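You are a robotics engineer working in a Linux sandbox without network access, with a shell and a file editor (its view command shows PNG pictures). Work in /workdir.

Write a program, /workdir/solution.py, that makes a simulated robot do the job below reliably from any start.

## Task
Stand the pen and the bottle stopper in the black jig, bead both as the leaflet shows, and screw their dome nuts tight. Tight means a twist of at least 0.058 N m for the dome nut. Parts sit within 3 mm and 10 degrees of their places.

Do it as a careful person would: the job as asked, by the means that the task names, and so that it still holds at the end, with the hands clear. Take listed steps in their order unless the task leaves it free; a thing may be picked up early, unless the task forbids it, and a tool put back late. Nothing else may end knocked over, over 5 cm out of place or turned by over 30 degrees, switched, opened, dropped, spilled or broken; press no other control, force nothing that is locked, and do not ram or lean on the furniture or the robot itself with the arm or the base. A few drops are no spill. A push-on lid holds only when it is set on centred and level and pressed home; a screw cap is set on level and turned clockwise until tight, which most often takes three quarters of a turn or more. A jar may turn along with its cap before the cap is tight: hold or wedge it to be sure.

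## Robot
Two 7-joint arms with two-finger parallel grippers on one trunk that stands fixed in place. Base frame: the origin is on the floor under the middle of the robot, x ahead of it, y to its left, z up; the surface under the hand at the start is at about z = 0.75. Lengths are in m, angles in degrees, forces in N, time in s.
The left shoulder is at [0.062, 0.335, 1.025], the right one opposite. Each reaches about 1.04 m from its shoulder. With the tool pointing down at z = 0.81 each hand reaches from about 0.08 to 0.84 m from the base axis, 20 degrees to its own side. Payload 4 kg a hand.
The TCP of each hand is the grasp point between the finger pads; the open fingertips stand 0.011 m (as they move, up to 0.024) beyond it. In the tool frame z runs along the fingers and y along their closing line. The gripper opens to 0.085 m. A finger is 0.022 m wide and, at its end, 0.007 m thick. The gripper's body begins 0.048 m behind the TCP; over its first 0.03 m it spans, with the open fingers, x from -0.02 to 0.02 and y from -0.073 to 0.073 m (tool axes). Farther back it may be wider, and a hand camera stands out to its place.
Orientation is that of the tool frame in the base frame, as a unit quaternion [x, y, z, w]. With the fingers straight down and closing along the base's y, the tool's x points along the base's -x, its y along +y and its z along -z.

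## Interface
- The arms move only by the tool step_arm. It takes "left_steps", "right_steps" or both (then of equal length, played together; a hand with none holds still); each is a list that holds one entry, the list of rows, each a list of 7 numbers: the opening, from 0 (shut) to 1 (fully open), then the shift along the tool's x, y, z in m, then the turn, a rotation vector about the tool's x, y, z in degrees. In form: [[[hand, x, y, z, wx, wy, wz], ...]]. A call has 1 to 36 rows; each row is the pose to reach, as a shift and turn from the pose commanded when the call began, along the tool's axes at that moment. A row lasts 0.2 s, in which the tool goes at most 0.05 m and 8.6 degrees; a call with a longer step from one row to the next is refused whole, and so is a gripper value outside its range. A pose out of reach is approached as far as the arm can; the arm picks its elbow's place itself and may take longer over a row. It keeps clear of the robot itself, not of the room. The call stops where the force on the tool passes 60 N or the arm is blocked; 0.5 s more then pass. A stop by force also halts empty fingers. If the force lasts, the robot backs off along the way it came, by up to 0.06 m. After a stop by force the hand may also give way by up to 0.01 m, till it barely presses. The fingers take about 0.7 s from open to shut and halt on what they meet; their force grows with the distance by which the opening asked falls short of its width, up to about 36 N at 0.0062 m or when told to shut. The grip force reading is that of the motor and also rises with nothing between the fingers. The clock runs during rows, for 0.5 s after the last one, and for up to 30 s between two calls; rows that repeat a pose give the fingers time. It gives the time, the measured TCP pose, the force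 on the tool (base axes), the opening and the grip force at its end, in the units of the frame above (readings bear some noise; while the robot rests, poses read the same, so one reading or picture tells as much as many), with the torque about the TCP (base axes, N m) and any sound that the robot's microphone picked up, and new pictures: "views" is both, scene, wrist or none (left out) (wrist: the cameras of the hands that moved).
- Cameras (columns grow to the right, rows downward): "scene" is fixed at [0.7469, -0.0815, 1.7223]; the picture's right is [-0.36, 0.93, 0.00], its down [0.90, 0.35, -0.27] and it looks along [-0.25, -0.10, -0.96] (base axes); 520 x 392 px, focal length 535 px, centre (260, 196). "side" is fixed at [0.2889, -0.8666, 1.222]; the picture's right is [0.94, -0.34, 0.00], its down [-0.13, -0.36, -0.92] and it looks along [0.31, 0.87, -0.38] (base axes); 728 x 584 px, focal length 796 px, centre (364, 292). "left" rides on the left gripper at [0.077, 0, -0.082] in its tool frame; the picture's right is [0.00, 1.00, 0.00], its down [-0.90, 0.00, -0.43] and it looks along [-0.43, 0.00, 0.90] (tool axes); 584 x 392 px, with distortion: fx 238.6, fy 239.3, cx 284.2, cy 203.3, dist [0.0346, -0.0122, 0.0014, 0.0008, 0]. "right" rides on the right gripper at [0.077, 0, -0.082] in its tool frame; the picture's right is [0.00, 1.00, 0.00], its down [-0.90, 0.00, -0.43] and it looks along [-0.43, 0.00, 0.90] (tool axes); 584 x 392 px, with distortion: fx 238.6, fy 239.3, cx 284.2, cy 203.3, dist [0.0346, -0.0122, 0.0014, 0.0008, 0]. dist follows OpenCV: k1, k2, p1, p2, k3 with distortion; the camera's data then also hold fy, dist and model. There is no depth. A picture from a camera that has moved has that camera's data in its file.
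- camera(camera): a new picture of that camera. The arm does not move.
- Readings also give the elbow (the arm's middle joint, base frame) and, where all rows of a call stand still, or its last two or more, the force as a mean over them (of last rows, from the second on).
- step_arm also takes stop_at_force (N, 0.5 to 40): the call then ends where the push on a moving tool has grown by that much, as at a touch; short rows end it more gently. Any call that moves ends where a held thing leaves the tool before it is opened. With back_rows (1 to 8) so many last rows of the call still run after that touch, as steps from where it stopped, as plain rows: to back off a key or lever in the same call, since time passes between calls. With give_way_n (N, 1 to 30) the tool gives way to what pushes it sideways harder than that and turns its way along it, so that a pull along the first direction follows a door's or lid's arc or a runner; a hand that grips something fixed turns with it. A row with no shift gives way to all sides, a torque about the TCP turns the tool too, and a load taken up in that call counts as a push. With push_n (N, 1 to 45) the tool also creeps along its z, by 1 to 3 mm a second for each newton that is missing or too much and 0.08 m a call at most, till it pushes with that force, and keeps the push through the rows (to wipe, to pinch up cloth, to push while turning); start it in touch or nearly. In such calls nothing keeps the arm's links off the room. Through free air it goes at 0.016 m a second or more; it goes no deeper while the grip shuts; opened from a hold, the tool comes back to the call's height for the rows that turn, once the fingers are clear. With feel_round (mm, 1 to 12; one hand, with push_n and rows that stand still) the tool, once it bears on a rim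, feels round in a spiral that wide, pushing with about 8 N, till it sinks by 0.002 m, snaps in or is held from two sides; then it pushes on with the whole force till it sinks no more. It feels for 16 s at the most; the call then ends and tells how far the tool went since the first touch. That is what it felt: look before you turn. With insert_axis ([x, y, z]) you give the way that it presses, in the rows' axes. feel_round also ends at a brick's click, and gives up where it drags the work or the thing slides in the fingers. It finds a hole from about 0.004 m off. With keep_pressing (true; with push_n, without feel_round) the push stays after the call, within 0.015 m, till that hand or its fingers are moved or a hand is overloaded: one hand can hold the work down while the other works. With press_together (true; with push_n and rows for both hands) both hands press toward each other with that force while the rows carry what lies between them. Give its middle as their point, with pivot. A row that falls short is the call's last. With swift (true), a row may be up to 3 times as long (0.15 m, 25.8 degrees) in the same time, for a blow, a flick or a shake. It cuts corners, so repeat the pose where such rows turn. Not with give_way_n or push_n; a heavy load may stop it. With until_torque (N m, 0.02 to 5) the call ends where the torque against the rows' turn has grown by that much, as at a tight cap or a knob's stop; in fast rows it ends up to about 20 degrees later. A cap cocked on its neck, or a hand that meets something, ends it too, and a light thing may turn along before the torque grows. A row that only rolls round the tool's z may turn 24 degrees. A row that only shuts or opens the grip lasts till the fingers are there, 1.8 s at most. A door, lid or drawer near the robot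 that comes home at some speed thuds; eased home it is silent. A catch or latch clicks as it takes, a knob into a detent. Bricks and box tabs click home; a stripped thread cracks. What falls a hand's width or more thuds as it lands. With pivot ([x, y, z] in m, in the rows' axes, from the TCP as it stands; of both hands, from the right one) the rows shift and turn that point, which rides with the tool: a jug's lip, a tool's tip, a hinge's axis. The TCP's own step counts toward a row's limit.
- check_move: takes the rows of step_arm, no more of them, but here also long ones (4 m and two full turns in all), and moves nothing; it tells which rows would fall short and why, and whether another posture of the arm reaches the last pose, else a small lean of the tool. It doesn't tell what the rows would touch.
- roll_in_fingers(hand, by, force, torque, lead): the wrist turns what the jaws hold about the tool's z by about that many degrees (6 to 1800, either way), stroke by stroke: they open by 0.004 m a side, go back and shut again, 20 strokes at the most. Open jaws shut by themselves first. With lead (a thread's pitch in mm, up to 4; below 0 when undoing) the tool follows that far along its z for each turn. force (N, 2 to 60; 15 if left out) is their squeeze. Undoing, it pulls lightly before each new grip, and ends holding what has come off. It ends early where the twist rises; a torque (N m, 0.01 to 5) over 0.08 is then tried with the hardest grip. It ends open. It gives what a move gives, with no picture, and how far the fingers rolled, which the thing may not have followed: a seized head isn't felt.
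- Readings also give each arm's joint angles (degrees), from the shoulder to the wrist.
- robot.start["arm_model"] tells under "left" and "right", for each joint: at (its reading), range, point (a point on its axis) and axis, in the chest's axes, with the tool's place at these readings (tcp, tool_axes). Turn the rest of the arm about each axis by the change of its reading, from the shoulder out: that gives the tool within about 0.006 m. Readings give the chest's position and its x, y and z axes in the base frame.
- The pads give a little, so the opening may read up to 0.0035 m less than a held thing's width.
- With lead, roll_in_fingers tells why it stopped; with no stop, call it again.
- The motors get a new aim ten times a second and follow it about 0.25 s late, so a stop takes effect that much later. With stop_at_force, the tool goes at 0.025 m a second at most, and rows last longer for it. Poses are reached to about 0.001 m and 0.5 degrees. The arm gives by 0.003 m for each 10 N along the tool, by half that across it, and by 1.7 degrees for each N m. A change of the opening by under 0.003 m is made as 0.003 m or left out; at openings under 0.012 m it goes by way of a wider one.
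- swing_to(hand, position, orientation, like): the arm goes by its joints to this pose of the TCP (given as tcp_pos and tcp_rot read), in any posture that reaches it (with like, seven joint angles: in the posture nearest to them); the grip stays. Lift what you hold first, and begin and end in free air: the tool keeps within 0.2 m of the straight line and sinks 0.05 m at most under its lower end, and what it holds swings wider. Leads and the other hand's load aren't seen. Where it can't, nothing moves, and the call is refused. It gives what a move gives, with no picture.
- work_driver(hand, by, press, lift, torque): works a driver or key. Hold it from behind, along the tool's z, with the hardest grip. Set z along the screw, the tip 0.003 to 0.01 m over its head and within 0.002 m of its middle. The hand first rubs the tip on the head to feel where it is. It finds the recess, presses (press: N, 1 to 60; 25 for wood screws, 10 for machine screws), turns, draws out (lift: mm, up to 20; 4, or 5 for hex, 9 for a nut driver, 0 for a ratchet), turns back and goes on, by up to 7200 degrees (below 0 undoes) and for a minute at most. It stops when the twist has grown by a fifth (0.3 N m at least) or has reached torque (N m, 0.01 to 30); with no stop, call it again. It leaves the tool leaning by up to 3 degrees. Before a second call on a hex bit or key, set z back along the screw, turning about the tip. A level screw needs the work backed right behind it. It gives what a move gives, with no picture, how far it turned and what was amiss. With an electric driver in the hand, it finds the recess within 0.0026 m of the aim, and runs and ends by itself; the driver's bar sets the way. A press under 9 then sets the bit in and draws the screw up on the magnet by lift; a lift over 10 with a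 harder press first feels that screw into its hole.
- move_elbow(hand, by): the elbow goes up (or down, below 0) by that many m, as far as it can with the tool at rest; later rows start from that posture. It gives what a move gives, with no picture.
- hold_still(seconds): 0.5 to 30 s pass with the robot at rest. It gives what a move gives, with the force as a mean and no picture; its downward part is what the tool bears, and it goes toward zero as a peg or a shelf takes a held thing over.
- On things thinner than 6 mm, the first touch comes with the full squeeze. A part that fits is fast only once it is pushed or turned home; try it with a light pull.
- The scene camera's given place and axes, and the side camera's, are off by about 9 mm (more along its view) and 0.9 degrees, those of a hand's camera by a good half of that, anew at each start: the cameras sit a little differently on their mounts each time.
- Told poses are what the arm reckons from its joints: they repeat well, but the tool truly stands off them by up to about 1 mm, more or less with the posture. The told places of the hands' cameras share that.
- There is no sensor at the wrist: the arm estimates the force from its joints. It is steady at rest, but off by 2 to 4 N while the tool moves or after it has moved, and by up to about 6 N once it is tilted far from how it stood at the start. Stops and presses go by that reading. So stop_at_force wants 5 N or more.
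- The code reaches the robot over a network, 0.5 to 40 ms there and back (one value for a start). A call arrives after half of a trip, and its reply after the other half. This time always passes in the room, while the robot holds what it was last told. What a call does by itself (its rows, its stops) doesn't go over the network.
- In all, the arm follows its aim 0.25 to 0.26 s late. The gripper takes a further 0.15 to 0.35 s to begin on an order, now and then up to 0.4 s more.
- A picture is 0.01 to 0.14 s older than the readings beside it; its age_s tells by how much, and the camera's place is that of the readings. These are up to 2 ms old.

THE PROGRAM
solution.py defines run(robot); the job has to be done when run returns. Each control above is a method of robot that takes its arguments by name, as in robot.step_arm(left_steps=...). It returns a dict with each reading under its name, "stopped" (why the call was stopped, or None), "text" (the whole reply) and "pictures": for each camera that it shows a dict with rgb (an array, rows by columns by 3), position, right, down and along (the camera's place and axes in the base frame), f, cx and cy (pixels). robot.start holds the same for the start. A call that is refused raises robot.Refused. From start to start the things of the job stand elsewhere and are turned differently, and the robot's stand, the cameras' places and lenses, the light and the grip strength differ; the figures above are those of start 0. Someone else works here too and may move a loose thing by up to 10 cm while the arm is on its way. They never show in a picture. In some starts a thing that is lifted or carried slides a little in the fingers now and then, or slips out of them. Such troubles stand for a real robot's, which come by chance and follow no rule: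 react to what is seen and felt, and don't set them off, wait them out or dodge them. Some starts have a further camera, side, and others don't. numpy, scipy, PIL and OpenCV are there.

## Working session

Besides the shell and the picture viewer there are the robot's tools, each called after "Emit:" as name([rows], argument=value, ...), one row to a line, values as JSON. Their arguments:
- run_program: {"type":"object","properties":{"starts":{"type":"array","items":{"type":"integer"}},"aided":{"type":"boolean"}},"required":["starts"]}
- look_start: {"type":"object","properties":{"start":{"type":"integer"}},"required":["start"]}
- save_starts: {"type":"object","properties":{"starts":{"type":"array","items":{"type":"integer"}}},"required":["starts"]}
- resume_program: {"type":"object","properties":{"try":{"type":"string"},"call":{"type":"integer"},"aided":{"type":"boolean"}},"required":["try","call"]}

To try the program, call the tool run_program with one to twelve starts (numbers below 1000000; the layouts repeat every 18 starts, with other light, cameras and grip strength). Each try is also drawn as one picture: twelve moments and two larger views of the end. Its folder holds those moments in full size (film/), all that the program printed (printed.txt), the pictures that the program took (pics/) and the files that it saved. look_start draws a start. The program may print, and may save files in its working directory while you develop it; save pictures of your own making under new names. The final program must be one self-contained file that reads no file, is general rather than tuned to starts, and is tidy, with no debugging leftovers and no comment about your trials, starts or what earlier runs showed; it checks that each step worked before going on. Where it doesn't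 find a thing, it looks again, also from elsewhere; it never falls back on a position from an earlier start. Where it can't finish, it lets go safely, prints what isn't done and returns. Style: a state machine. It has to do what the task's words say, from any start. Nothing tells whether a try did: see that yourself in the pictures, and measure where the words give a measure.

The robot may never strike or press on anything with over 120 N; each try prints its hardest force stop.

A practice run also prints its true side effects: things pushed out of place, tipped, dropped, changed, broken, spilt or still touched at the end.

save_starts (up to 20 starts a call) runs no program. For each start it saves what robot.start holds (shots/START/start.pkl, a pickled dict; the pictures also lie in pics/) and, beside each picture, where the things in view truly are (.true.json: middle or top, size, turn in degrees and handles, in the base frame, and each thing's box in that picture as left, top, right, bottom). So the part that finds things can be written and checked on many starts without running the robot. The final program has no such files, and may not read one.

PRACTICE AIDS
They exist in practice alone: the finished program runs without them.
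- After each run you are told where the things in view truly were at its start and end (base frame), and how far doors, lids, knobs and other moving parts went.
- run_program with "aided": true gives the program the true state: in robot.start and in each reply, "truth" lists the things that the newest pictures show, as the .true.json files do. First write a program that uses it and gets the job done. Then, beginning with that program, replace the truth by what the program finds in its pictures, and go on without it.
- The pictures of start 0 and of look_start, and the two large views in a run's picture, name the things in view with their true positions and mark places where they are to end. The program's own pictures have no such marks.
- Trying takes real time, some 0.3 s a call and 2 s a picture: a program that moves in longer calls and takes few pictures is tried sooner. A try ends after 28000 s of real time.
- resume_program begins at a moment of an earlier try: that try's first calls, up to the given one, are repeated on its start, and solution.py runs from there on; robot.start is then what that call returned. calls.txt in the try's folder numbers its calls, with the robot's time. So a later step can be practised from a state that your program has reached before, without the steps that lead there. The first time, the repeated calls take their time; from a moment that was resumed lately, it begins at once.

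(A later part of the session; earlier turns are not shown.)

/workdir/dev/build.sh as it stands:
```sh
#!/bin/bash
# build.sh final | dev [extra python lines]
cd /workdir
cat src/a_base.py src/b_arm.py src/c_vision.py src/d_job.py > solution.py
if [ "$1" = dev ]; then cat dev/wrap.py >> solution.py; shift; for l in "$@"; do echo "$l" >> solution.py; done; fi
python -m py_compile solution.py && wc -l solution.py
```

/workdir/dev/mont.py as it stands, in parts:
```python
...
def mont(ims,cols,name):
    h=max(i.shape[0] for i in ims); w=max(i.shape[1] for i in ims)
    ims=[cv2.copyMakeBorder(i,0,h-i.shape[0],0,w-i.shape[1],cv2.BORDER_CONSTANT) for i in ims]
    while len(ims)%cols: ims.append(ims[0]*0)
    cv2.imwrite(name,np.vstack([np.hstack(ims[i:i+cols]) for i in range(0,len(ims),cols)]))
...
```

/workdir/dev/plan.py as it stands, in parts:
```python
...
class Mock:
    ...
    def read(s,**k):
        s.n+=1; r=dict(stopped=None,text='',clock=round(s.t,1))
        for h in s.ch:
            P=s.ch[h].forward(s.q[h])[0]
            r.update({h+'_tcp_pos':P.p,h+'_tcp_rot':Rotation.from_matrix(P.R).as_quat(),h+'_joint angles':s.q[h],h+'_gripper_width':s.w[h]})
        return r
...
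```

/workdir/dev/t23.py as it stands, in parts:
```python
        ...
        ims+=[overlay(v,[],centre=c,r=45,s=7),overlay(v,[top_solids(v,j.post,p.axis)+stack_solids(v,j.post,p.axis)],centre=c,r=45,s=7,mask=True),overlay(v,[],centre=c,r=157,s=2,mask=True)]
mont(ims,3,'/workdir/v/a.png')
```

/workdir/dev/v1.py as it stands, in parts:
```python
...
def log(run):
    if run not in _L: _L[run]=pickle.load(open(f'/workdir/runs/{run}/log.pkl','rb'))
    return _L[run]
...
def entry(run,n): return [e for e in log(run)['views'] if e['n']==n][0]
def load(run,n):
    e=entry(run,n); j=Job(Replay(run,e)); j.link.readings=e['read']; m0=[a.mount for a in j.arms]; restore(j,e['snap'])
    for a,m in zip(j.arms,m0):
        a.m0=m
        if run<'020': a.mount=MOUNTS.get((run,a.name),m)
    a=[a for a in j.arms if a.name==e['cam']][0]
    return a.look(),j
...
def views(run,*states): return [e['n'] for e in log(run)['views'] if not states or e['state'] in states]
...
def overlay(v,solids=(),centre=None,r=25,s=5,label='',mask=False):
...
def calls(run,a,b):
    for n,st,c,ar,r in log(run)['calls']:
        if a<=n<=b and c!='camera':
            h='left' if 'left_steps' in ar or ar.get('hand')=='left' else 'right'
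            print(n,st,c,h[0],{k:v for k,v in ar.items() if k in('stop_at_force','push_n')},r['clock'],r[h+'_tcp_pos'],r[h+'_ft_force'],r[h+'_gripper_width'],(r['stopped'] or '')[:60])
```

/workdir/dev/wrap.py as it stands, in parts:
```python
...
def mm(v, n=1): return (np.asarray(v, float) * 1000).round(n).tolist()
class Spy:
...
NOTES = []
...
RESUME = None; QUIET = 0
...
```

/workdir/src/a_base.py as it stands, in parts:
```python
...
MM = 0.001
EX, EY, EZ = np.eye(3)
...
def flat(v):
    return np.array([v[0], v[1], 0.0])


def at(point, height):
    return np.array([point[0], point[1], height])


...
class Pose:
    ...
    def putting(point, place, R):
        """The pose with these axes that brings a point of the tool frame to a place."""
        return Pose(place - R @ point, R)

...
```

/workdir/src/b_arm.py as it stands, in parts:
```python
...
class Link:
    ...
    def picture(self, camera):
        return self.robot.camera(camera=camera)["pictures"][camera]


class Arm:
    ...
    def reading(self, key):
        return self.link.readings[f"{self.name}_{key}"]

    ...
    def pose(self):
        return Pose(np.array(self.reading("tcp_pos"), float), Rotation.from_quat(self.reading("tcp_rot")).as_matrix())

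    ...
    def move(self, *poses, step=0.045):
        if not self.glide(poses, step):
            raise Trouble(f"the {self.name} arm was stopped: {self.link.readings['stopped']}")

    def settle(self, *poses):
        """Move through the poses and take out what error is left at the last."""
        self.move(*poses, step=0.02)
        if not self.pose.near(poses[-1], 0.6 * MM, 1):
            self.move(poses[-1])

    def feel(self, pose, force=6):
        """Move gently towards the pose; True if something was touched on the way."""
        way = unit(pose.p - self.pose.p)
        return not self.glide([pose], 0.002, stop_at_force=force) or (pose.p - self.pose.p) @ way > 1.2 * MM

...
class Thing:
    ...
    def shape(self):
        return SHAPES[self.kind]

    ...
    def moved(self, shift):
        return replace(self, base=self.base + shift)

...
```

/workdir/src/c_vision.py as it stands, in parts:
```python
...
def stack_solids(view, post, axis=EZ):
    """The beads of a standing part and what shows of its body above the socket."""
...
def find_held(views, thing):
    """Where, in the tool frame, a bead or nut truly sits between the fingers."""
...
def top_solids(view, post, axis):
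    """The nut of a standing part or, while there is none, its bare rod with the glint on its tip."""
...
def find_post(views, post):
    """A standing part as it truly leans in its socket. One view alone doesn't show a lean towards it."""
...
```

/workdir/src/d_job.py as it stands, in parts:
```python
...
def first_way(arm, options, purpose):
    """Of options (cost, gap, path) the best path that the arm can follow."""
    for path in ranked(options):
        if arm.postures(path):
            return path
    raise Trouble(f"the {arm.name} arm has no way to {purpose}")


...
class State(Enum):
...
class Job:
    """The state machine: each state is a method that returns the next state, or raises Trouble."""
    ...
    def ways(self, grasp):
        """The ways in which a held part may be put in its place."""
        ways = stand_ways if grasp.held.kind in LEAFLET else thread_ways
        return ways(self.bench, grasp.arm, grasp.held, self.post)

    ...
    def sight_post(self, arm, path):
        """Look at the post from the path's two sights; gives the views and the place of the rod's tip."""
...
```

```bash
cd /workdir && cat > /tmp/a.py <<'E'
exec(open('/workdir/dev/v1.py').read())
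calls('021_start0',30,62)
print()
calls('021_start0',325,343)
print()
calls('021_start0',370,384)
E
python /tmp/a.py; cat dev/stat.py; python dev/stat.py 021 | cut -c1-250
```

```text
31 locate swing_to l {} 79.0 [0.5699, -0.0022, 0.9804] [0.4, -1.5, -0.4] 0.0355 
32 locate swing_to l {} 83.0 [0.6596, 0.0005, 0.9978] [0.4, -3.7, -2.4] 0.0355 
33 locate step_arm l {} 84.5 [0.6601, 0.0002, 0.8793] [0.0, -2.0, -1.5] 0.0317 
35 locate step_arm l {} 85.7 [0.7094, -0.0008, 0.8787] [0.7, -2.6, -1.4] 0.0317 
37 pick step_arm l {} 88.1 [0.6838, -0.0249, 0.8322] [0.9, -2.6, -2.1] 0.0317 
38 pick step_arm l {} 89.1 [0.6847, -0.0261, 0.831] [0.1, -2.9, -1.8] 0.0317 
39 pick step_arm l {'stop_at_force': 6} 90.6 [0.6848, -0.0258, 0.8272] [-1.0, -1.5, 0.7] 0.0317 stopped in row 5 (left hand): the force on the tool changed 
40 survey step_arm l {} 94.2 [0.5575, 0.1456, 0.9982] [1.1, -2.0, -0.6] 0.0317 
42 survey swing_to l {} 97.0 [0.5031, 0.2879, 1.016] [-0.2, -0.7, -0.6] 0.0317 
43 survey swing_to l {} 99.7 [0.4199, 0.4009, 1.0482] [0.2, -1.7, -1.2] 0.0317 
44 survey step_arm r {} 101.8 [0.558, -0.2871, 0.997] [-0.1, 0.9, 0.5] 0.0352 
46 locate swing_to r {} 108.1 [0.6173, -0.1777, 1.0091] [-0.6, 0.3, 1.9] 0.0352 
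47 locate swing_to r {} 110.5 [0.651, -0.0632, 0.9983] [-0.7, 0.6, 2.9] 0.0352 
48 locate step_arm r {} 112.0 [0.6505, -0.0639, 0.8795] [-0.8, 1.3, 0.4] 0.0312 
50 locate step_arm r {} 113.2 [0.7007, -0.0628, 0.8793] [-1.7, 1.3, 1.4] 0.0312 
52 pick step_arm r {} 115.7 [0.6747, -0.045, 0.8317] [0.4, 1.1, 1.9] 0.0312 
53 pick step_arm r {} 116.6 [0.675, -0.0437, 0.8317] [0.0, 1.6, 2.0] 0.0312 
54 pick step_arm r {'stop_at_force': 6} 119.7 [0.6748, -0.0449, 0.8097] [-0.7, 0.6, 2.2] 0.0312 
55 pick step_arm r {} 121.2 [0.6744, -0.0445, 0.8096] [-0.5, 1.0, 2.5] 0.0109 
56 pick step_arm r {} 122.6 [0.675, -0.0438, 0.8321] [-0.1, 1.4, 0.7] 0.0109 
57 stand step_arm r {} 127.7 [0.5799, -0.0339, 1.0275] [2.2, 2.3, 0.9] 0.0109 
58 stand swing_to l {} 131.1 [0.626, 0.3364, 1.0507] [0.0, -3.5, -0.9] 0.0317 
59 stand swing_to l {} 134.4 [0.5471, 0.1033, 0.9974] [-0.5, -5.7, -1.9] 0.0317 
60 stand step_arm l {} 136.2 [0.5485, 0.104, 0.9098] [-0.5, -5.1, -2.8] 0.0851 
61 stand step_arm r {} 138.3 [0.5804, -0.0332, 0.9072] [0.1, 1.7, 2.8] 0.0109 

325 thread step_arm r {} 589.9 [0.5957, -0.114, 0.9733] [0.2, 0.1, 1.9] 0.0296 
326 locate step_arm r {} 593.5 [0.4203, -0.4, 1.0494] [0.4, 2.2, 0.9] 0.0296 
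327 locate step_arm l {} 596.8 [0.5205, 0.1314, 0.8383] [0.8, -0.2, -1.8] 0.0291 
329 pick step_arm l {} 598.9 [0.5441, 0.1208, 0.8252] [1.4, -0.2, -3.1] 0.0291 
330 pick step_arm l {} 599.9 [0.5437, 0.1222, 0.8255] [0.6, -0.5, -2.9] 0.0291 
331 pick step_arm l {'stop_at_force': 6} 603.0 [0.5432, 0.1211, 0.803] [0.4, 0.3, -0.9] 0.0291 
332 pick step_arm l {} 604.3 [0.5433, 0.1211, 0.8031] [0.6, -0.4, -0.5] 0.0147 
333 pick step_arm l {} 605.6 [0.5438, 0.1217, 0.8256] [1.2, 0.6, -2.3] 0.0147 
334 thread step_arm l {} 608.3 [0.5565, -0.043, 0.985] [-0.3, 0.2, -1.4] 0.0147 
336 thread step_arm l {} 609.7 [0.5942, 0.0153, 0.9853] [1.6, -0.2, -2.0] 0.0147 
338 thread step_arm l {} 611.2 [0.5944, -0.0278, 0.9784] [0.4, 1.1, -2.3] 0.0147 
339 thread step_arm l {'stop_at_force': 6} 613.1 [0.5944, -0.0281, 0.9714] [1.3, -0.5, 2.9] 0.0147 
340 thread step_arm l {} 614.8 [0.5944, -0.0279, 0.9715] [1.6, -0.3, -2.4] 0.0264 
341 thread step_arm l {} 615.8 [0.5943, -0.028, 0.9946] [0.6, -0.4, -1.5] 0.0264 
342 tighten step_arm l {} 617.2 [0.5943, -0.028, 0.9973] [0.2, -0.7, -1.9] 0.0365 
343 tighten swing_to l {} 618.5 [0.5481, -0.0266, 1.0474] [1.5, 0.9, -1.3] 0.0365 

370 pick step_arm r {} 668.5 [0.6639, -0.2053, 0.8258] [-1.7, 1.1, 2.5] 0.0296 
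371 pick step_arm r {} 669.4 [0.6642, -0.206, 0.8249] [-2.6, 0.9, 2.6] 0.0296 
372 pick step_arm r {'stop_at_force': 6} 672.3 [0.6639, -0.2056, 0.8032] [-0.5, 1.0, 2.7] 0.0296 
373 pick step_arm r {} 673.8 [0.6639, -0.2055, 0.8032] [-0.4, 1.1, 2.5] 0.0147 
374 pick step_arm r {} 675.1 [0.6647, -0.2054, 0.8251] [-0.5, 0.5, 1.5] 0.0147 
375 thread step_arm r {} 678.0 [0.5904, -0.0713, 0.9862] [-0.5, 1.0, 1.0] 0.0147 
377 thread step_arm r {} 679.4 [0.5564, -0.0103, 0.985] [-0.1, 0.9, 2.2] 0.0147 
379 thread step_arm r {} 680.9 [0.5932, -0.0281, 0.9777] [0.3, 0.7, 2.1] 0.0147 
380 thread step_arm r {'stop_at_force': 6} 683.0 [0.5938, -0.028, 0.9714] [0.4, 0.8, 2.9] 0.0147 stopped in row 7 (right hand): the force on the tool changed
381 thread step_arm r {} 684.4 [0.5938, -0.028, 0.9714] [0.5, 1.1, 2.2] 0.0256 
382 thread step_arm r {} 685.3 [0.594, -0.0275, 0.9984] [-0.8, 1.1, 3.3] 0.0256 
383 tighten step_arm r {} 688.6 [0.4205, -0.4004, 1.0475] [-0.3, 0.0, 1.4] 0.0256 
384 tighten swing_to l {} 693.1 [0.5713, 0.3635, 0.9875] [0.1, -1.6, 0.7] 0.0365 
import re,sys,glob,numpy as np
for d in sorted(glob.glob(f'/workdir/runs/{sys.argv[1]}_start*')):
    T=open(d+'/printed.txt').read().split('\n'); kind=''; H=[];F=[];L=[]
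    for l in T:
        m=re.search(r'== (\w+) (\w+)',l)
        if m: kind=m[2]; post=m[1]
        m=re.search(r'held \[(.*?)\] t(\d+) s([\d.]+)(?: err \[(.*?)\] tilt (\d+))?',l)
        if m:
            s=np.linalg.norm(eval(m[1])); H.append(f"{kind[:2]}{s:.1f}/{m[2]}/{m[5]}")
            F.append(kind[:2]+','.join(re.findall(r'feel (\S+)',l)))
        if re.search(r'\d+ locate\s+\(',l): L.append(kind)
    print(d.split('/')[-1],' '.join(H)); print('    ',' '.join(F), 'relooks',L)
021_start0 pi1.5/0/1 si0.9/8/1 go0.9/12/0 te0.8/0/1 wh0.2/0/0 go0.3/12/1 go0.5/12/1 bl0.1/0/0 pu0.2/0/0 go0.9/12/0 si0.1/12/1 ye1.0/0/1 nu0.2/20/0 nu0.7/8/0
     pif0.2,T5.6 sif-0.2,T5.4 gof0.0,T4.9 tef-0.5,T6.1 whf0.1,T4.3 gof0.2,T6.4 gof0.0,T4.5 blf0.3,T6.0 puf-0.6,T4.7 gof0.1,T6.0 sif0.4,T5.7 yef-0.0,T6.7 nuT3.7 nuT3.9 relooks []
021_start1 pi0.3/0/0 si0.4/8/1 go0.9/12/0 te0.2/4/1 wh0.2/0/0 go0.3/12/1 go0.6/12/1 bl0.9/4/2 pu0.1/0/1 go0.3/12/0 si1.3/12/0 ye0.4/0/0 nu0.1/4/1 nu0.3/0/1
     pif0.3,T4.9 sif0.1,T5.8 gof0.2,T4.6 tef-0.6,T4.9 whf-0.0,T5.1 gof-0.9,T6.0 gof0.6,T4.8 blf0.6,T5.2 puf0.4,T6.0 gof0.5,T6.5 sif-0.4,T5.2 yef0.6,T6.5 nuT2.3 nuT3.4 relooks ['silver']
021_start10 pi0.2/0/0 si0.3/12/0 go0.7/12/0 te0.6/4/0 wh0.7/8/1 go0.4/12/1 go0.6/8/0 bl1.0/8/1 pu0.1/0/0 go0.2/12/1 si0.2/12/0 ye0.3/0/0 nu0.2/20/0 nu0.5/8/0
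     pif0.6,T4.6 sif-0.1,T5.7 gof0.1,T4.6 tef-0.3,T5.8 whf0.6,T4.4 gof-0.5,T6.0 gof-1.1,T4.2 blf0.1,T5.8 puf1.0,T5.0 gof0.1,T5.7 sif-0.2,T4.4 yef-0.3,T5.3 nuT2.8 nuT3.5 relooks ['silver']
021_start14 pi0.0/0/0 si0.4/12/0 go0.5/12/1 te0.1/0/0 wh1.1/4/0 go0.9/12/0 go0.1/12/0 bl0.2/0/0 pu0.5/0/0 go1.1/16/0 si0.2/12/2 ye0.2/0/0 nu0.5/8/0 nu0.3/4/0
     pif0.4,T4.8 sif0.1,T5.4 gof-0.3,T4.6 tef0.1,T5.6 whf0.2,T4.7 gof-0.4,T5.5 gof-0.1,T4.4 blf0.0,T6.4 puf0.2,T5.0 gof-0.3,T6.9 sif0.1,T4.4 yef-0.4,T5.9 nuT2.5 nuT4.0 relooks ['silver', 'nut']
021_start15 pi0.7/0/0 si1.1/12/0 go0.8/12/1 te0.2/4/1 wh0.9/0/0 go1.1/12/0 go0.6/12/2 bl0.0/0/1 pu0.5/0/0 go0.2/12/0 si0.1/12/0 ye0.3/0/1 nu0.1/20/0 nu1.1/20/0
     pif-0.6,T4.7 sif-0.9,T5.7 gof-0.3,T5.5 tef0.4,T5.4 whf-0.5,T4.1 gof0.1,T6.6 gof0.3,T6.0 blf0.1,T5.9 puf0.6,T4.5 gof-0.2,T6.5 sif-0.6,T4.5 yef-0.1,T6.1 nuT2.1 nuT4.3 relooks []
021_start16 pi0.1/0/0 si0.3/12/1 go0.5/12/0 te0.1/0/0 wh0.7/0/1 go0.6/12/0 go0.3/12/0 bl0.5/0/0 pu0.5/4/0 go0.3/12/0 si0.5/8/1 ye0.2/0/0 nu1.1/8/0 nu0.5/16/0
     pif0.2,T4.8 sif-0.0,T6.3 gof0.4,T4.7 tef0.2,T6.4 whf-0.4,T5.2 gof0.1,T5.3 gof-0.7,T4.7 blf-0.5,T6.2 puf-0.7,T4.5 gof-0.3,T6.2 sif-0.4,T5.1 yef-0.3,T6.1 nuT2.9 nuT3.8 relooks []
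021_start3 pi0.1/0/0 si0.5/12/0 go0.8/12/0 te1.4/4/1 wh0.1/0/1 go0.4/12/0 go0.2/12/2 bl0.2/0/0 pu0.4/4/0 go0.7/12/0 si0.3/8/0 ye0.4/0/0 nu0.2/8/0 nu0.6/16/0
     pif-0.9,T4.7 sif-0.8,T5.4 gof0.1,T4.7 tef0.3,T5.3 whf-0.5,T4.4 gof-0.0,T6.3 gof-0.2,T4.4 blf0.2,T6.5 puf0.1,T4.2 gof-0.8,T6.4 sif0.1,T4.5 yef0.7,T5.3 nuT1.8 nuT3.8 relooks []
021_start6 pi1.0/0/0 si0.2/8/1 go0.3/12/1 te0.3/4/0 wh0.3/0/0 go0.2/12/1 go0.2/12/0 bl0.6/0/1 pu0.1/0/0 go0.6/12/2 si0.8/12/1 ye0.1/0/0 nu0.9/20/0 nu0.6/4/0
     pif0.2,T5.5 sif0.5,T5.7 gof-0.2,T4.9 tef-0.8,T6.3 whf0.4,T5.0 gof0.2,T6.6 gof0.1,T4.7 blf-0.5,T5.8 puf0.3,T5.0 gof0.2,T6.1 sif-0.1,T5.5 yef-0.2,T5.3 nuT2.9 nuT4.1 relooks []
021_start7 pi0.2/0/0 si0.2/8/0 go0.3/12/0 te0.2/0/0 wh0.5/0/0 go0.6/12/0 go0.6/12/1 bl0.5/0/0 pu0.4/0/0 go0.3/0/1 si0.6/8/1 ye1.1/0/1 nu0.8/16/0 nu0.3/4/1
     pif-0.1,T4.5 sif-0.4,T5.5 gof-0.6,T5.3 tef-0.5,T6.0 whf0.0,T4.8 gof0.1,T6.9 gof-1.0,T5.0 blf-0.3,T6.6 puf-0.2,T5.2 gof-0.1,T6.6 sif-0.1,T5.5 yef0.4,T6.6 nuT3.0 nuT4.6 relooks []
021_start9 pi0.2/0/0 si0.4/12/0 go0.1/12/0 te0.2/0/1 wh1.4/8/3 go0.2/12/0 go0.2/12/0 bl0.9/4/0 pu1.0/0/0 go0.5/12/0 si0.1/16/0 ye0.1/0/0 nu0.3/16/1 nu0.1/8/0
     pif-0.1,T4.6 sif0.4,T6.0 gof0.2,T4.4 tef-0.1,T6.3 whf-0.5,T3.7 gof-0.2,T6.4 gof0.4,T4.5 blf0.1,T7.3 puf-0.7,T5.0 gof0.1,T5.9 sif-0.1,T5.3 yef0.2,T5.9 nuT2.3 nuT3.2 relooks ['silver', 'silver']
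```

```bash
cd /workdir && ls runs/021_start0 && sed -n '328,345p' runs/021_start0/calls.txt | cut -c1-200; cat > /tmp/a.py <<'E'
exec(open('/workdir/dev/v1.py').read())
r='021_start0'
for n in views(r):
    if n>280 and n<400:
        e=entry(r,n)
        print(n,e['state'],e['cam'],[(t['name'],t['centre'],t['tilt']) for t in e['truth'] or [] if any(k in t['name'] for k in('pen','jig','nut')) and 'rest' not in t['name']])
print(entry(r,335)['truth'][0])
print([ (n,rr['text']) for n,st,c,ar,rr in log(r)['calls'] if n in(339,340)])
E
python /tmp/a.py | cut -c1-900
```

```text
calls.txt
film
film.png
log.pkl
pics
printed.txt
solution.py
328 596.8 s camera
329 598.9 s step_arm
330 599.9 s step_arm
331 603.0 s step_arm
332 604.3 s step_arm
333 605.6 s step_arm
334 608.3 s step_arm
335 608.3 s camera
336 609.7 s step_arm
337 609.7 s camera
338 611.2 s step_arm
339 613.1 s step_arm
340 614.8 s step_arm
341 615.8 s step_arm
342 617.2 s step_arm
343 618.5 s swing_to
344 621.1 s swing_to
345 623.7 s swing_to
288 locate left [('pen blank', [0.595, -0.028, 0.866], 0), ('dome nut', [0.547, 0.12, 0.784], 0), ('dome nut', [0.666, -0.205, 0.784], 0)]
295 thread left [('pen blank', [0.595, -0.028, 0.866], 0), ('dome nut', [0.547, 0.12, 0.784], 0), ('dome nut', [0.666, -0.205, 0.784], 0)]
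297 thread left [('pen blank', [0.595, -0.028, 0.866], 0), ('dome nut', [0.547, 0.12, 0.784], 0), ('dome nut', [0.666, -0.205, 0.784], 0)]
309 locate right [('pen blank', [0.596, -0.027, 0.866], 1), ('dome nut', [0.547, 0.12, 0.784], 0), ('dome nut', [0.666, -0.205, 0.784], 0)]
316 thread right [('pen blank', [0.596, -0.027, 0.866], 1), ('dome nut', [0.547, 0.12, 0.784], 0), ('dome nut', [0.666, -0.205, 0.784], 0)]
318 thread right [('pen blank', [0.596, -0.027, 0.866], 1), ('dome nut', [0.547, 0.12, 0.784], 0), ('dome nut', [0.666, -0.205, 0.784], 0)]
328 locate left [('pen blank', [0.596, -0.028, 0.866], 1), ('dome nut', [0.547, 0.12, 0.784], 0), ('dome nut', [0.666, -0.205, 0.784], 0)]
335 thread left [('pen blank', [0.596, -0.028, 0.866], 1), ('dome nut', [0.559, -0.045, 0.967], 1), ('dome nut', [0.666, -0.205, 0.784], 0)]
337 thread left [('pen blank', [0.596, -0.028, 0.866], 1), ('dome nut', [0.597, 0.014, 0.967], 0), ('dome nut', [0.666, -0.205, 0.784], 0)]
348 tighten left [('pen blank', [0.595, -0.027, 0.866], 1), ('dome nut', [0.651, -0.061, 0.783], 87), ('dome nut', [0.666, -0.205, 0.784], 0)]
353 tighten right [('pen blank', [0.595, -0.027, 0.866], 1), ('dome nut', [0.651, -0.061, 0.783], 86), ('dome nut', [0.666, -0.205, 0.784], 0)]
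355 tighten right [('pen blank', [0.594, -0.027, 0.866], 1), ('dome nut', [0.651, -0.061, 0.783], 86), ('dome nut', [0.666, -0.205, 0.784], 0)]
364 survey left [('pen blank', [0.595, -0.027, 0.866], 1), ('dome nut', [0.651, -0.061, 0.783], 86), ('dome nut', [0.666, -0.205, 0.784], 0)]
367 survey right [('pen blank', [0.595, -0.027, 0.866], 1), ('dome nut', [0.651, -0.061, 0.783], 86), ('dome nut', [0.666, -0.205, 0.784], 0)]
369 locate right [('pen blank', [0.595, -0.027, 0.866], 1), ('dome nut', [0.651, -0.061, 0.783], 86), ('dome nut', [0.666, -0.205, 0.784], 0)]
376 thread right [('pen blank', [0.595, -0.027, 0.866], 1), ('dome nut', [0.651, -0.061, 0.783], 86), ('dome nut', [0.592, -0.07, 0.968], 1)]
378 thread right [('pen blank', [0.595, -0.027, 0.866], 1), ('dome nut', [0.651, -0.061, 0.783], 86), ('dome nut', [0.558, -0.01, 0.966], 0)]
387 tighten left [('pen blank', [0.595, -0.027, 0.866], 1), ('dome nut', [0.651, -0.061, 0.783], 86), ('dome nut', [0.636, 0.011, 0.783], 88)]
392 tighten right [('pen blank', [0.594, -0.027, 0.866], 1), ('dome nut', [0.651, -0.061, 0.783], 86), ('dome nut', [0.636, 0.011, 0.783], 88)]
394 tighten right [('pen blank', [0.594, -0.027, 0.866], 1), ('dome nut', [0.651, -0.061, 0.783], 86), ('dome nut', [0.636, 0.011, 0.783], 88)]
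{'name': 'pen blank', 'centre': [0.596, -0.028, 0.866], 'size': [0.011, 0.011, 0.16], 'yaw': 29.0, 'tilt': 1, 'foot_top_z': [0.786, 0.946]}
[(339, "clock: 613.1\nleft_tcp_pos: [0.5944, -0.0281, 0.9714]\nleft_tcp_rot: [0.941, -0.289, 0.169, 0.052]\nleft_ft_force: [1.3, -0.5, 2.9]\nleft_torque: [0.05, 0.16, -0.09]\nleft_gripper_width: 0.0147\nleft_grip_force: 35.7\nleft_joint angles: [6.3, 46.3, -56.2, 74.1, 48.1, 60.6, -30.3]\nleft_elbow: [0.3589, 0.3049, 1.3189]\nright_tcp_pos: [0.4205, -0.4, 1.0497]\nright_tcp_rot: [0.985, 0.0, 0.174, 0.001]\nright_ft_force: [-0.2, 1.3, 1.8]\nright_torque: [-0.02, 0.08, -0.15]\nright_gripper_width: 0.0296\nright_grip_force: 0.0\nright_joint angles: [-104.2, 18.1, -106.2, 112.2, 21.6, 54.0, -9.5]\nright_elbow: [0.0159, -0.4468, 1.4271]\nleft joints allow a turn about the tool's z of: [210.0, -210.0]\nchest position: [-0.0002, 0.0001, 1.0246]\nchest axes: [[1.0, 0.0, 0.0001], [0.0, 1.0, 0.0], [-0.0001, 0.0, 1.0]]"), (340, "clock: 614.8\nleft_tcp_pos: [0.5944, -0.0279, 0.9715]\nleft_tcp_rot: [
```

```bash
cd /workdir && cat > dev/exp1.py <<'E'
def thread(self):
    post, grasp, arm = self.post, self.grasp, self.grasp.arm
    views, tip = self.sight_post(arm, first_way(arm, self.ways(grasp), "the rod"))
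    seen = find_held(views, grasp.held)
    held = grasp.held.moved(seen.middle - grasp.held.middle)
    over = Pose.putting(held.base, tip, arm.pose.R)
    spy = self.link.robot
    def tr(cam=arm.name):
        self.link.picture(cam)
        return [(t['centre'], t['tilt']) for t in spy.truth if post.name in t['name'].split() or ('nut' in t['name'] and t['centre'][2] > 0.9)]
    for off in OFFS:
        o = over.moved(np.array([*off, 0]) * MM)
        arm.settle(o.moved(EZ * 0.005))
        t = arm.feel(o.moved(-EZ * 0.0055))
        print(off, 'depth', mm(over.p[2] - arm.pose.p[2]), 'xy', mm((arm.pose.p - over.p)[:2]), arm.reading('ft_force'), tr())
        arm.move(arm.pose.moved(EZ * 0.007))
        x = tr()
        print('     lifted', arm.reading('ft_force'), x)
        if any(0.868 < c[2] < 0.9 for c, _ in x):
            print('caught'); break
    NOTES.clear()
    return State.DONE
Job.thread = thread
E
dev/build.sh dev "RESUME=('021_start0', 333)" "$(cat dev/exp1.py)" "OFFS=[(0,-3),(0,-2),(0,-1),(0,0),(0,0.5),(0,1),(0,1.5),(0,2),(0,2.5)]"
```

```text
1850 solution.py
```

Emit:
resume_program(try="021_start0", call=333, aided=true)

```text
start 0: the program crashed; ended at 606 s after 0 calls; force stops 0; side effects: bd pen end is still touched; picture: runs/022_start0/film.png
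truly, at the start (base frame, m): pen blank middle [0.676, -0.065, 0.794], turned 0.0 degrees; round pink bead middle [0.57, -0.205, 0.783], turned -90.0 degrees; gold spacer middle [0.666, 0.065, 0.78], turned -90.0 degrees; faceted white bead middle [0.595, 0.12, 0.783], turned -90.0 degrees; gold spacer middle [0.547, -0.26, 0.78], turned -90.0 degrees; round purple bead middle [0.643, 0.12, 0.783], turned -90.0 degrees; silver spacer middle [0.522, -0.205, 0.78], turned -90.0 degrees; bottle stopper middle [0.512, -0.078, 0.794], turned -177.0 degrees; silver spacer middle [0.57, 0.065, 0.78], turned -90.0 degrees; round teal bead middle [0.522, 0.065, 0.783], turned -90.0 degrees; gold spacer middle [0.595, -0.26, 0.78], turned -90.0 degrees; faceted blue bead middle [0.618, 0.065, 0.783], turned -90.0 degrees; gold spacer middle [0.643, -0.26, 0.78], turned -90.0 degrees; round yellow bead middle [0.618, -0.205, 0.783], turned -90.0 degrees; dome nut middle [0.547, 0.12, 0.784], turned -90.0 degrees; dome nut middle [0.666, -0.205, 0.784], turned -90.0 degrees
truly, at the end (base frame, m): pen blank middle [0.596, -0.028, 0.866], turned 29.0 degrees; round pink bead middle [0.596, -0.027, 0.878], turned -86.0 degrees; gold spacer middle [0.599, -0.113, 0.897], turned -106.0 degrees; faceted white bead middle [0.597, -0.028, 0.901], turned -102.0 degrees; gold spacer middle [0.597, -0.028, 0.89], turned -69.0 degrees; round purple bead middle [0.597, -0.028, 0.923], turned -103.0 degrees; silver spacer middle [0.597, -0.112, 0.852], turned -92.0 degrees; bottle stopper middle [0.596, -0.112, 0.857], turned -23.0 degrees; silver spacer middle [0.597, -0.028, 0.935], turned -104.0 degrees; round teal bead middle [0.597, -0.112, 0.864], turned -114.0 degrees; gold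 spacer middle [0.598, -0.113, 0.875], turned -76.0 degrees; faceted blue bead middle [0.598, -0.113, 0.886], turned -106.0 degrees; gold spacer middle [0.597, -0.028, 0.912], turned -69.0 degrees; round yellow bead middle [0.599, -0.113, 0.909], turned -90.0 degrees; dome nut middle [0.547, 0.121, 0.807], turned -90.0 degrees; dome nut middle [0.666, -0.205, 0.784], turned -90.0 degrees
Traceback (most recent call last):
  File "solution.py", line 1793, in run
    spy = Spy(robot); job = spy.job = Job(spy); state = State.ORIENT
                                      ~~~^^^^^
  File "solution.py", line 1314, in __init__
    self.arms = [Arm(self.link, self.bench, name) for name in ("left", "right")]
                 ~~~^^^^^^^^^^^^^^^^^^^^^^^^^^^^^
  File "solution.py", line 322, in __init__
    picture = link.robot.start["pictures"][name]
              ~~~~~~~~~~~~~~~~~~~~~~~~~~~~^^^^^^
KeyError: 'left'
```

```bash
cd /workdir && python - <<'E'
p='dev/wrap.py'; s=open(p).read()
s=s.replace("    spy = Spy(robot); job = spy.job = Job(spy); state = State.ORIENT\n","    spy = Spy(robot)\n    if RESUME: spy.start = dict(spy.start, pictures=pickle.load(open('/workdir/shots/0/start.pkl', 'rb'))['pictures'])\n    job = spy.job = Job(spy); state = State.ORIENT\n")
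open(p,'w').write(s)
E
dev/build.sh dev "RESUME=('021_start0', 333)" "$(cat dev/exp1.py)" "OFFS=[(0,-3),(0,-2),(0,-1),(0,0),(0,0.5),(0,1),(0,1.5),(0,2),(0,2.5)]"
```

```text
1852 solution.py
```

Emit:
resume_program(try="021_start0", call=333, aided=true)

```text
start 0: the program ran to its end; ended at 627 s after 26 calls; force stops 0; side effects: bd pen end is still touched; picture: runs/023_start0/film.png
truly, at the start (base frame, m): pen blank middle [0.676, -0.065, 0.794], turned 0.0 degrees; round pink bead middle [0.57, -0.205, 0.783], turned -90.0 degrees; gold spacer middle [0.666, 0.065, 0.78], turned -90.0 degrees; faceted white bead middle [0.595, 0.12, 0.783], turned -90.0 degrees; gold spacer middle [0.547, -0.26, 0.78], turned -90.0 degrees; round purple bead middle [0.643, 0.12, 0.783], turned -90.0 degrees; silver spacer middle [0.522, -0.205, 0.78], turned -90.0 degrees; bottle stopper middle [0.512, -0.078, 0.794], turned -177.0 degrees; silver spacer middle [0.57, 0.065, 0.78], turned -90.0 degrees; round teal bead middle [0.522, 0.065, 0.783], turned -90.0 degrees; gold spacer middle [0.595, -0.26, 0.78], turned -90.0 degrees; faceted blue bead middle [0.618, 0.065, 0.783], turned -90.0 degrees; gold spacer middle [0.643, -0.26, 0.78], turned -90.0 degrees; round yellow bead middle [0.618, -0.205, 0.783], turned -90.0 degrees; dome nut middle [0.547, 0.12, 0.784], turned -90.0 degrees; dome nut middle [0.666, -0.205, 0.784], turned -90.0 degrees
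truly, at the end (base frame, m): pen blank middle [0.596, -0.028, 0.871], turned 20.0 degrees; round pink bead middle [0.596, -0.028, 0.884], turned -79.0 degrees; gold spacer middle [0.598, -0.113, 0.897], turned -106.0 degrees; faceted white bead middle [0.596, -0.029, 0.906], turned -72.0 degrees; gold spacer middle [0.596, -0.029, 0.895], turned -57.0 degrees; round purple bead middle [0.597, -0.029, 0.929], turned -109.0 degrees; silver spacer middle [0.597, -0.112, 0.852], turned -92.0 degrees; bottle stopper middle [0.596, -0.112, 0.857], turned -23.0 degrees; silver spacer middle [0.596, -0.029, 0.94], turned -86.0 degrees; round teal bead middle [0.597, -0.112, 0.864], turned -114.0 degrees; gold spacer middle [0.597, -0.113, 0.875], turned -76.0 degrees; faceted blue bead middle [0.598, -0.113, 0.886], turned -106.0 degrees; gold spacer middle [0.596, -0.029, 0.917], turned -32.0 degrees; round yellow bead middle [0.599, -0.113, 0.909], turned -90.0 degrees; dome nut middle [0.597, -0.029, 0.957], turned -100.0 degrees; dome nut middle [0.666, -0.205, 0.784], turned -90.0 degrees
(0, -3) depth 0.9 xy [0.2, -4.3] [-0.1, 0.7, 3.0] [([0.596, -0.028, 0.866], 1), ([0.598, -0.034, 0.954], 0)]
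     lifted [0.5, 0.4, -1.4] [([0.596, -0.028, 0.866], 1), ([0.597, -0.032, 0.957], 1)]
(0, -2) depth 0.8 xy [0.7, -2.6] [0.8, 1.1, 3.4] [([0.596, -0.028, 0.866], 1), ([0.598, -0.032, 0.954], 1)]
     lifted [0.1, 0.8, -1.5] [([0.596, -0.028, 0.866], 1), ([0.598, -0.031, 0.956], 1)]
(0, -1) depth 1.4 xy [0.1, -0.9] [0.8, -0.1, -1.5] [([0.595, -0.028, 0.866], 0), ([0.597, -0.03, 0.954], 1)]
     lifted [1.0, -0.9, -2.7] [([0.595, -0.028, 0.866], 0), ([0.597, -0.03, 0.96], 1)]
(0, 0) depth 4.1 xy [0.0, -0.1] [1.1, 0.0, 1.2] [([0.596, -0.028, 0.866], 1), ([0.597, -0.029, 0.951], 1)]
     lifted [1.4, 0.4, -2.8] [([0.596, -0.028, 0.871], 1), ([0.597, -0.029, 0.957], 1)]
caught
333 628 thread   (1s)
```

```bash
cd /workdir && sed -i 's/        arm.move(arm.pose.moved(EZ \* 0.007))/        arm.settle(arm.pose.moved(EZ * 0.006))/' dev/exp1.py && dev/build.sh dev "RESUME=('021_start0', 333)" "$(cat dev/exp1.py)" "OFFS=[(0,4.5),(0,4),(0,3.5),(0,3),(0,2.5),(0,2),(0,1.5),(0,1),(0,0.5),(0,0)]"
```

```text
1852 solution.py
```

Emit:
resume_program(try="021_start0", call=333, aided=true)

```text
start 0: the program ran to its end; ended at 620 s after 16 calls; force stops 0; side effects: bd pen end is still touched; picture: runs/024_start0/film.png
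truly, at the start (base frame, m): pen blank middle [0.676, -0.065, 0.794], turned 0.0 degrees; round pink bead middle [0.57, -0.205, 0.783], turned -90.0 degrees; gold spacer middle [0.666, 0.065, 0.78], turned -90.0 degrees; faceted white bead middle [0.595, 0.12, 0.783], turned -90.0 degrees; gold spacer middle [0.547, -0.26, 0.78], turned -90.0 degrees; round purple bead middle [0.643, 0.12, 0.783], turned -90.0 degrees; silver spacer middle [0.522, -0.205, 0.78], turned -90.0 degrees; bottle stopper middle [0.512, -0.078, 0.794], turned -177.0 degrees; silver spacer middle [0.57, 0.065, 0.78], turned -90.0 degrees; round teal bead middle [0.522, 0.065, 0.783], turned -90.0 degrees; gold spacer middle [0.595, -0.26, 0.78], turned -90.0 degrees; faceted blue bead middle [0.618, 0.065, 0.783], turned -90.0 degrees; gold spacer middle [0.643, -0.26, 0.78], turned -90.0 degrees; round yellow bead middle [0.618, -0.205, 0.783], turned -90.0 degrees; dome nut middle [0.547, 0.12, 0.784], turned -90.0 degrees; dome nut middle [0.666, -0.205, 0.784], turned -90.0 degrees
truly, at the end (base frame, m): pen blank middle [0.596, -0.027, 0.872], turned 30.0 degrees; round pink bead middle [0.597, -0.026, 0.884], turned -85.0 degrees; gold spacer middle [0.598, -0.113, 0.897], turned -106.0 degrees; faceted white bead middle [0.597, -0.026, 0.907], turned -104.0 degrees; gold spacer middle [0.596, -0.026, 0.896], turned -72.0 degrees; round purple bead middle [0.597, -0.026, 0.929], turned -114.0 degrees; silver spacer middle [0.597, -0.112, 0.852], turned -92.0 degrees; bottle stopper middle [0.596, -0.112, 0.857], turned -23.0 degrees; silver spacer middle [0.597, -0.026, 0.941], turned -108.0 degrees; round teal bead middle [0.597, -0.112, 0.864], turned -114.0 degrees;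 gold spacer middle [0.597, -0.113, 0.875], turned -76.0 degrees; faceted blue bead middle [0.598, -0.113, 0.886], turned -106.0 degrees; gold spacer middle [0.597, -0.026, 0.918], turned -67.0 degrees; round yellow bead middle [0.599, -0.113, 0.909], turned -90.0 degrees; dome nut middle [0.597, -0.026, 0.957], turned -100.0 degrees; dome nut middle [0.666, -0.205, 0.784], turned -90.0 degrees
(0, 4.5) depth 0.9 xy [0.3, 3.5] [0.8, 0.1, 3.0] [([0.596, -0.028, 0.866], 1), ([0.598, -0.026, 0.954], 0)]
     lifted [1.4, 0.0, -1.6] [([0.595, -0.027, 0.866], 0), ([0.597, -0.026, 0.96], 1)]
(0, 4) depth 3.4 xy [-0.1, 3.8] [0.7, -0.1, 0.5] [([0.596, -0.027, 0.866], 1), ([0.597, -0.026, 0.951], 1)]
     lifted [-0.5, 0.7, -3.6] [([0.596, -0.027, 0.872], 1), ([0.597, -0.026, 0.957], 1)]
caught
333 620 thread   (0s)
```

```bash
cd /workdir && cat > /tmp/a.py <<'E'
exec(open('/workdir/dev/v1.py').read())
r='021_start0'; ims=[]
for a,b in((335,337),(376,378)):
    (v1,j),(v2,_)=load(r,a),load(r,b)
    vs=[v1,v2]
    for v in vs: v.edges=v.all_edges; v.blurred={}
    post=j.post; part=find_post(vs,post)
    tip=part.base+part.axis*part.shape.length
    print(mm(post.place),mm(tip),mm(part.base),part.score, [ (t['name'],t['centre']) for t in entry(r,b)['truth'] if 'silver' in t['name'] or 'pen' in t['name']])
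    p2=replace(post,place=flat(part.base))
    for v in vs:
        ims.append(overlay(v,[top_solids(v,p2,part.axis)+stack_solids(v,p2,part.axis)],tip-EZ*0.012,40,6,'fit'))
        ims.append(overlay(v,[],tip-EZ*0.012,40,6,''))
mont(ims,4,'/workdir/v/a.png')
E
python /tmp/a.py | cut -c1-900
```

```text
[595.5, -27.8, 0.0] [596.3, -29.2, 946.0] [595.3, -29.2, 786.0] 2.337908188395407 [('pen blank', [0.596, -0.028, 0.866]), ('silver spacer', [0.597, -0.112, 0.852]), ('silver spacer', [0.597, -0.028, 0.935])]
[595.1, -27.9, 0.0] [595.1, -27.2, 946.0] [596.1, -28.7, 786.0] 2.7105828895474717 [('pen blank', [0.595, -0.027, 0.866]), ('silver spacer', [0.597, -0.112, 0.852]), ('silver spacer', [0.594, -0.026, 0.935])]
```

View /workdir/v/a.png

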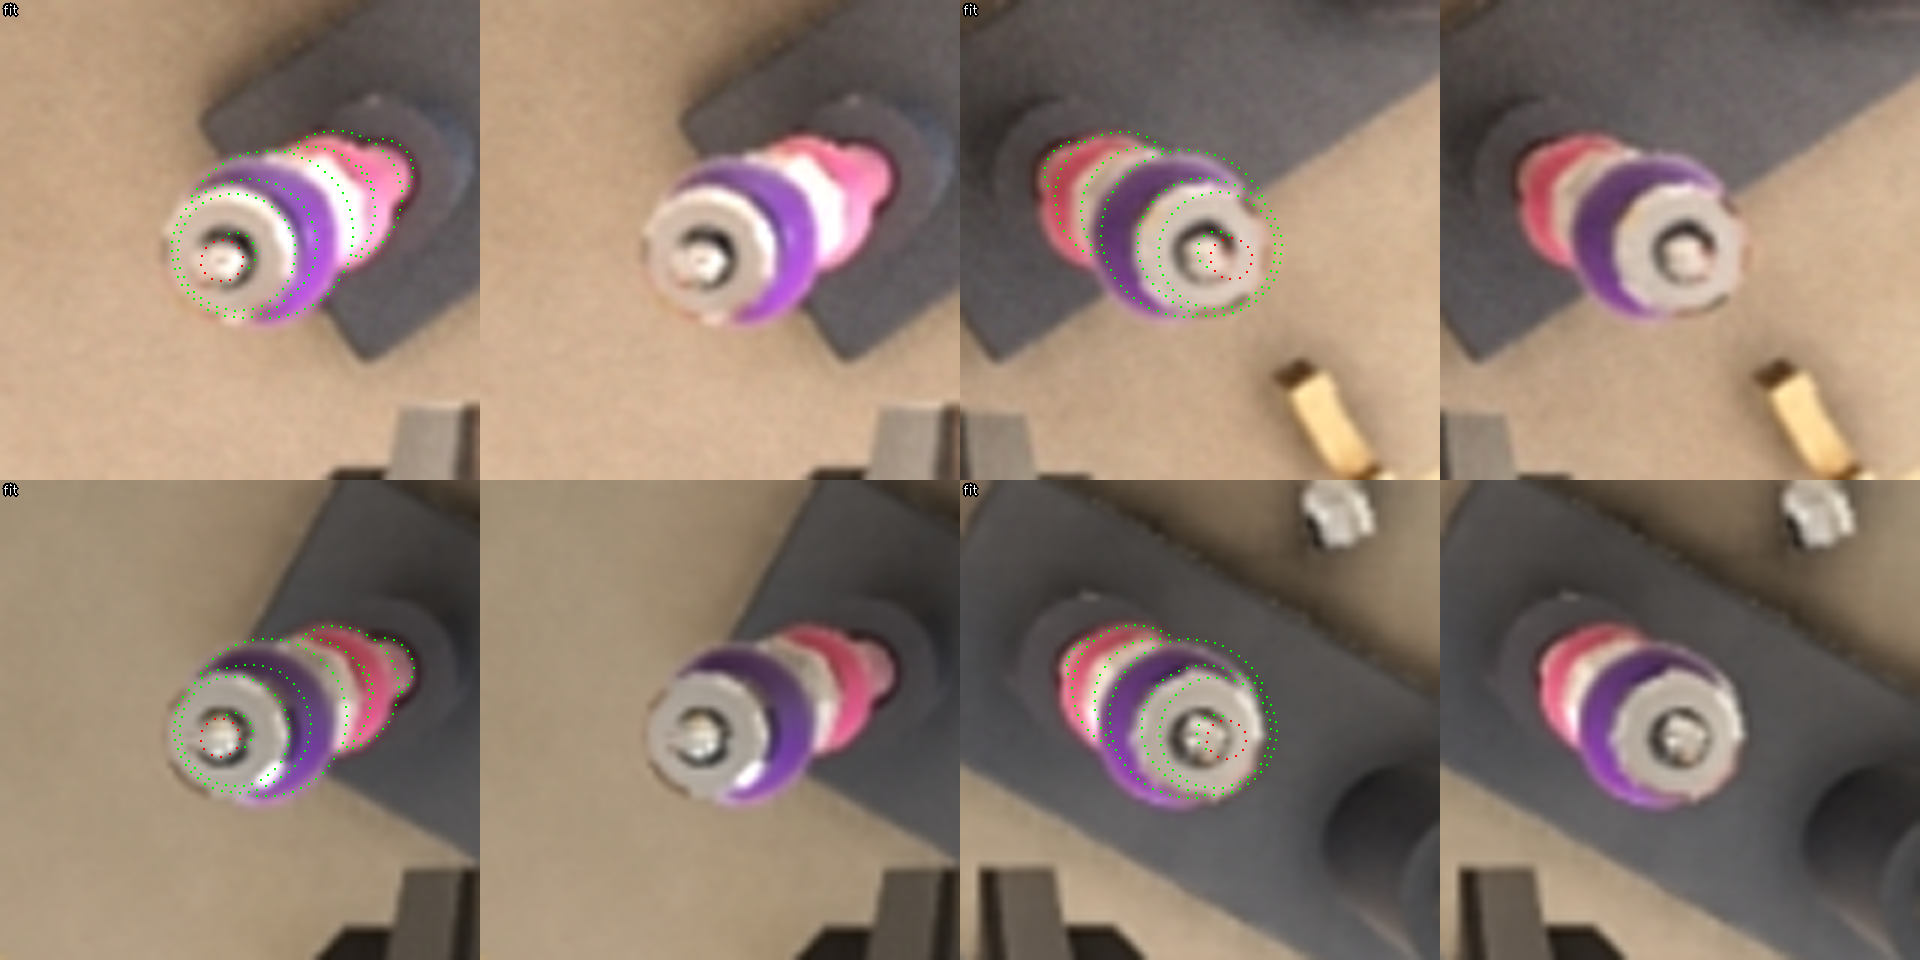

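```bash
cd /workdir && cat > /tmp/a.py <<'E'
exec(open('/workdir/dev/v1.py').read())
ims=[]
for r in('023_start0','024_start0'):
    ns=views(r); print(ns)
    for n in ns[-4:]:
        v,j=load(r,n); post=j.post
        ims.append(overlay(v,[stack_solids(v,post)],at(post.place,post.tip-0.02),55,4,str(n),mask=True))
mont(ims,4,'/workdir/v/a.png')
E
python /tmp/a.py | cut -c1-900
```

```text
[335, 337, 341, 343, 346, 348, 351, 353, 357, 359]
[335, 337, 340, 343, 346, 349]
```

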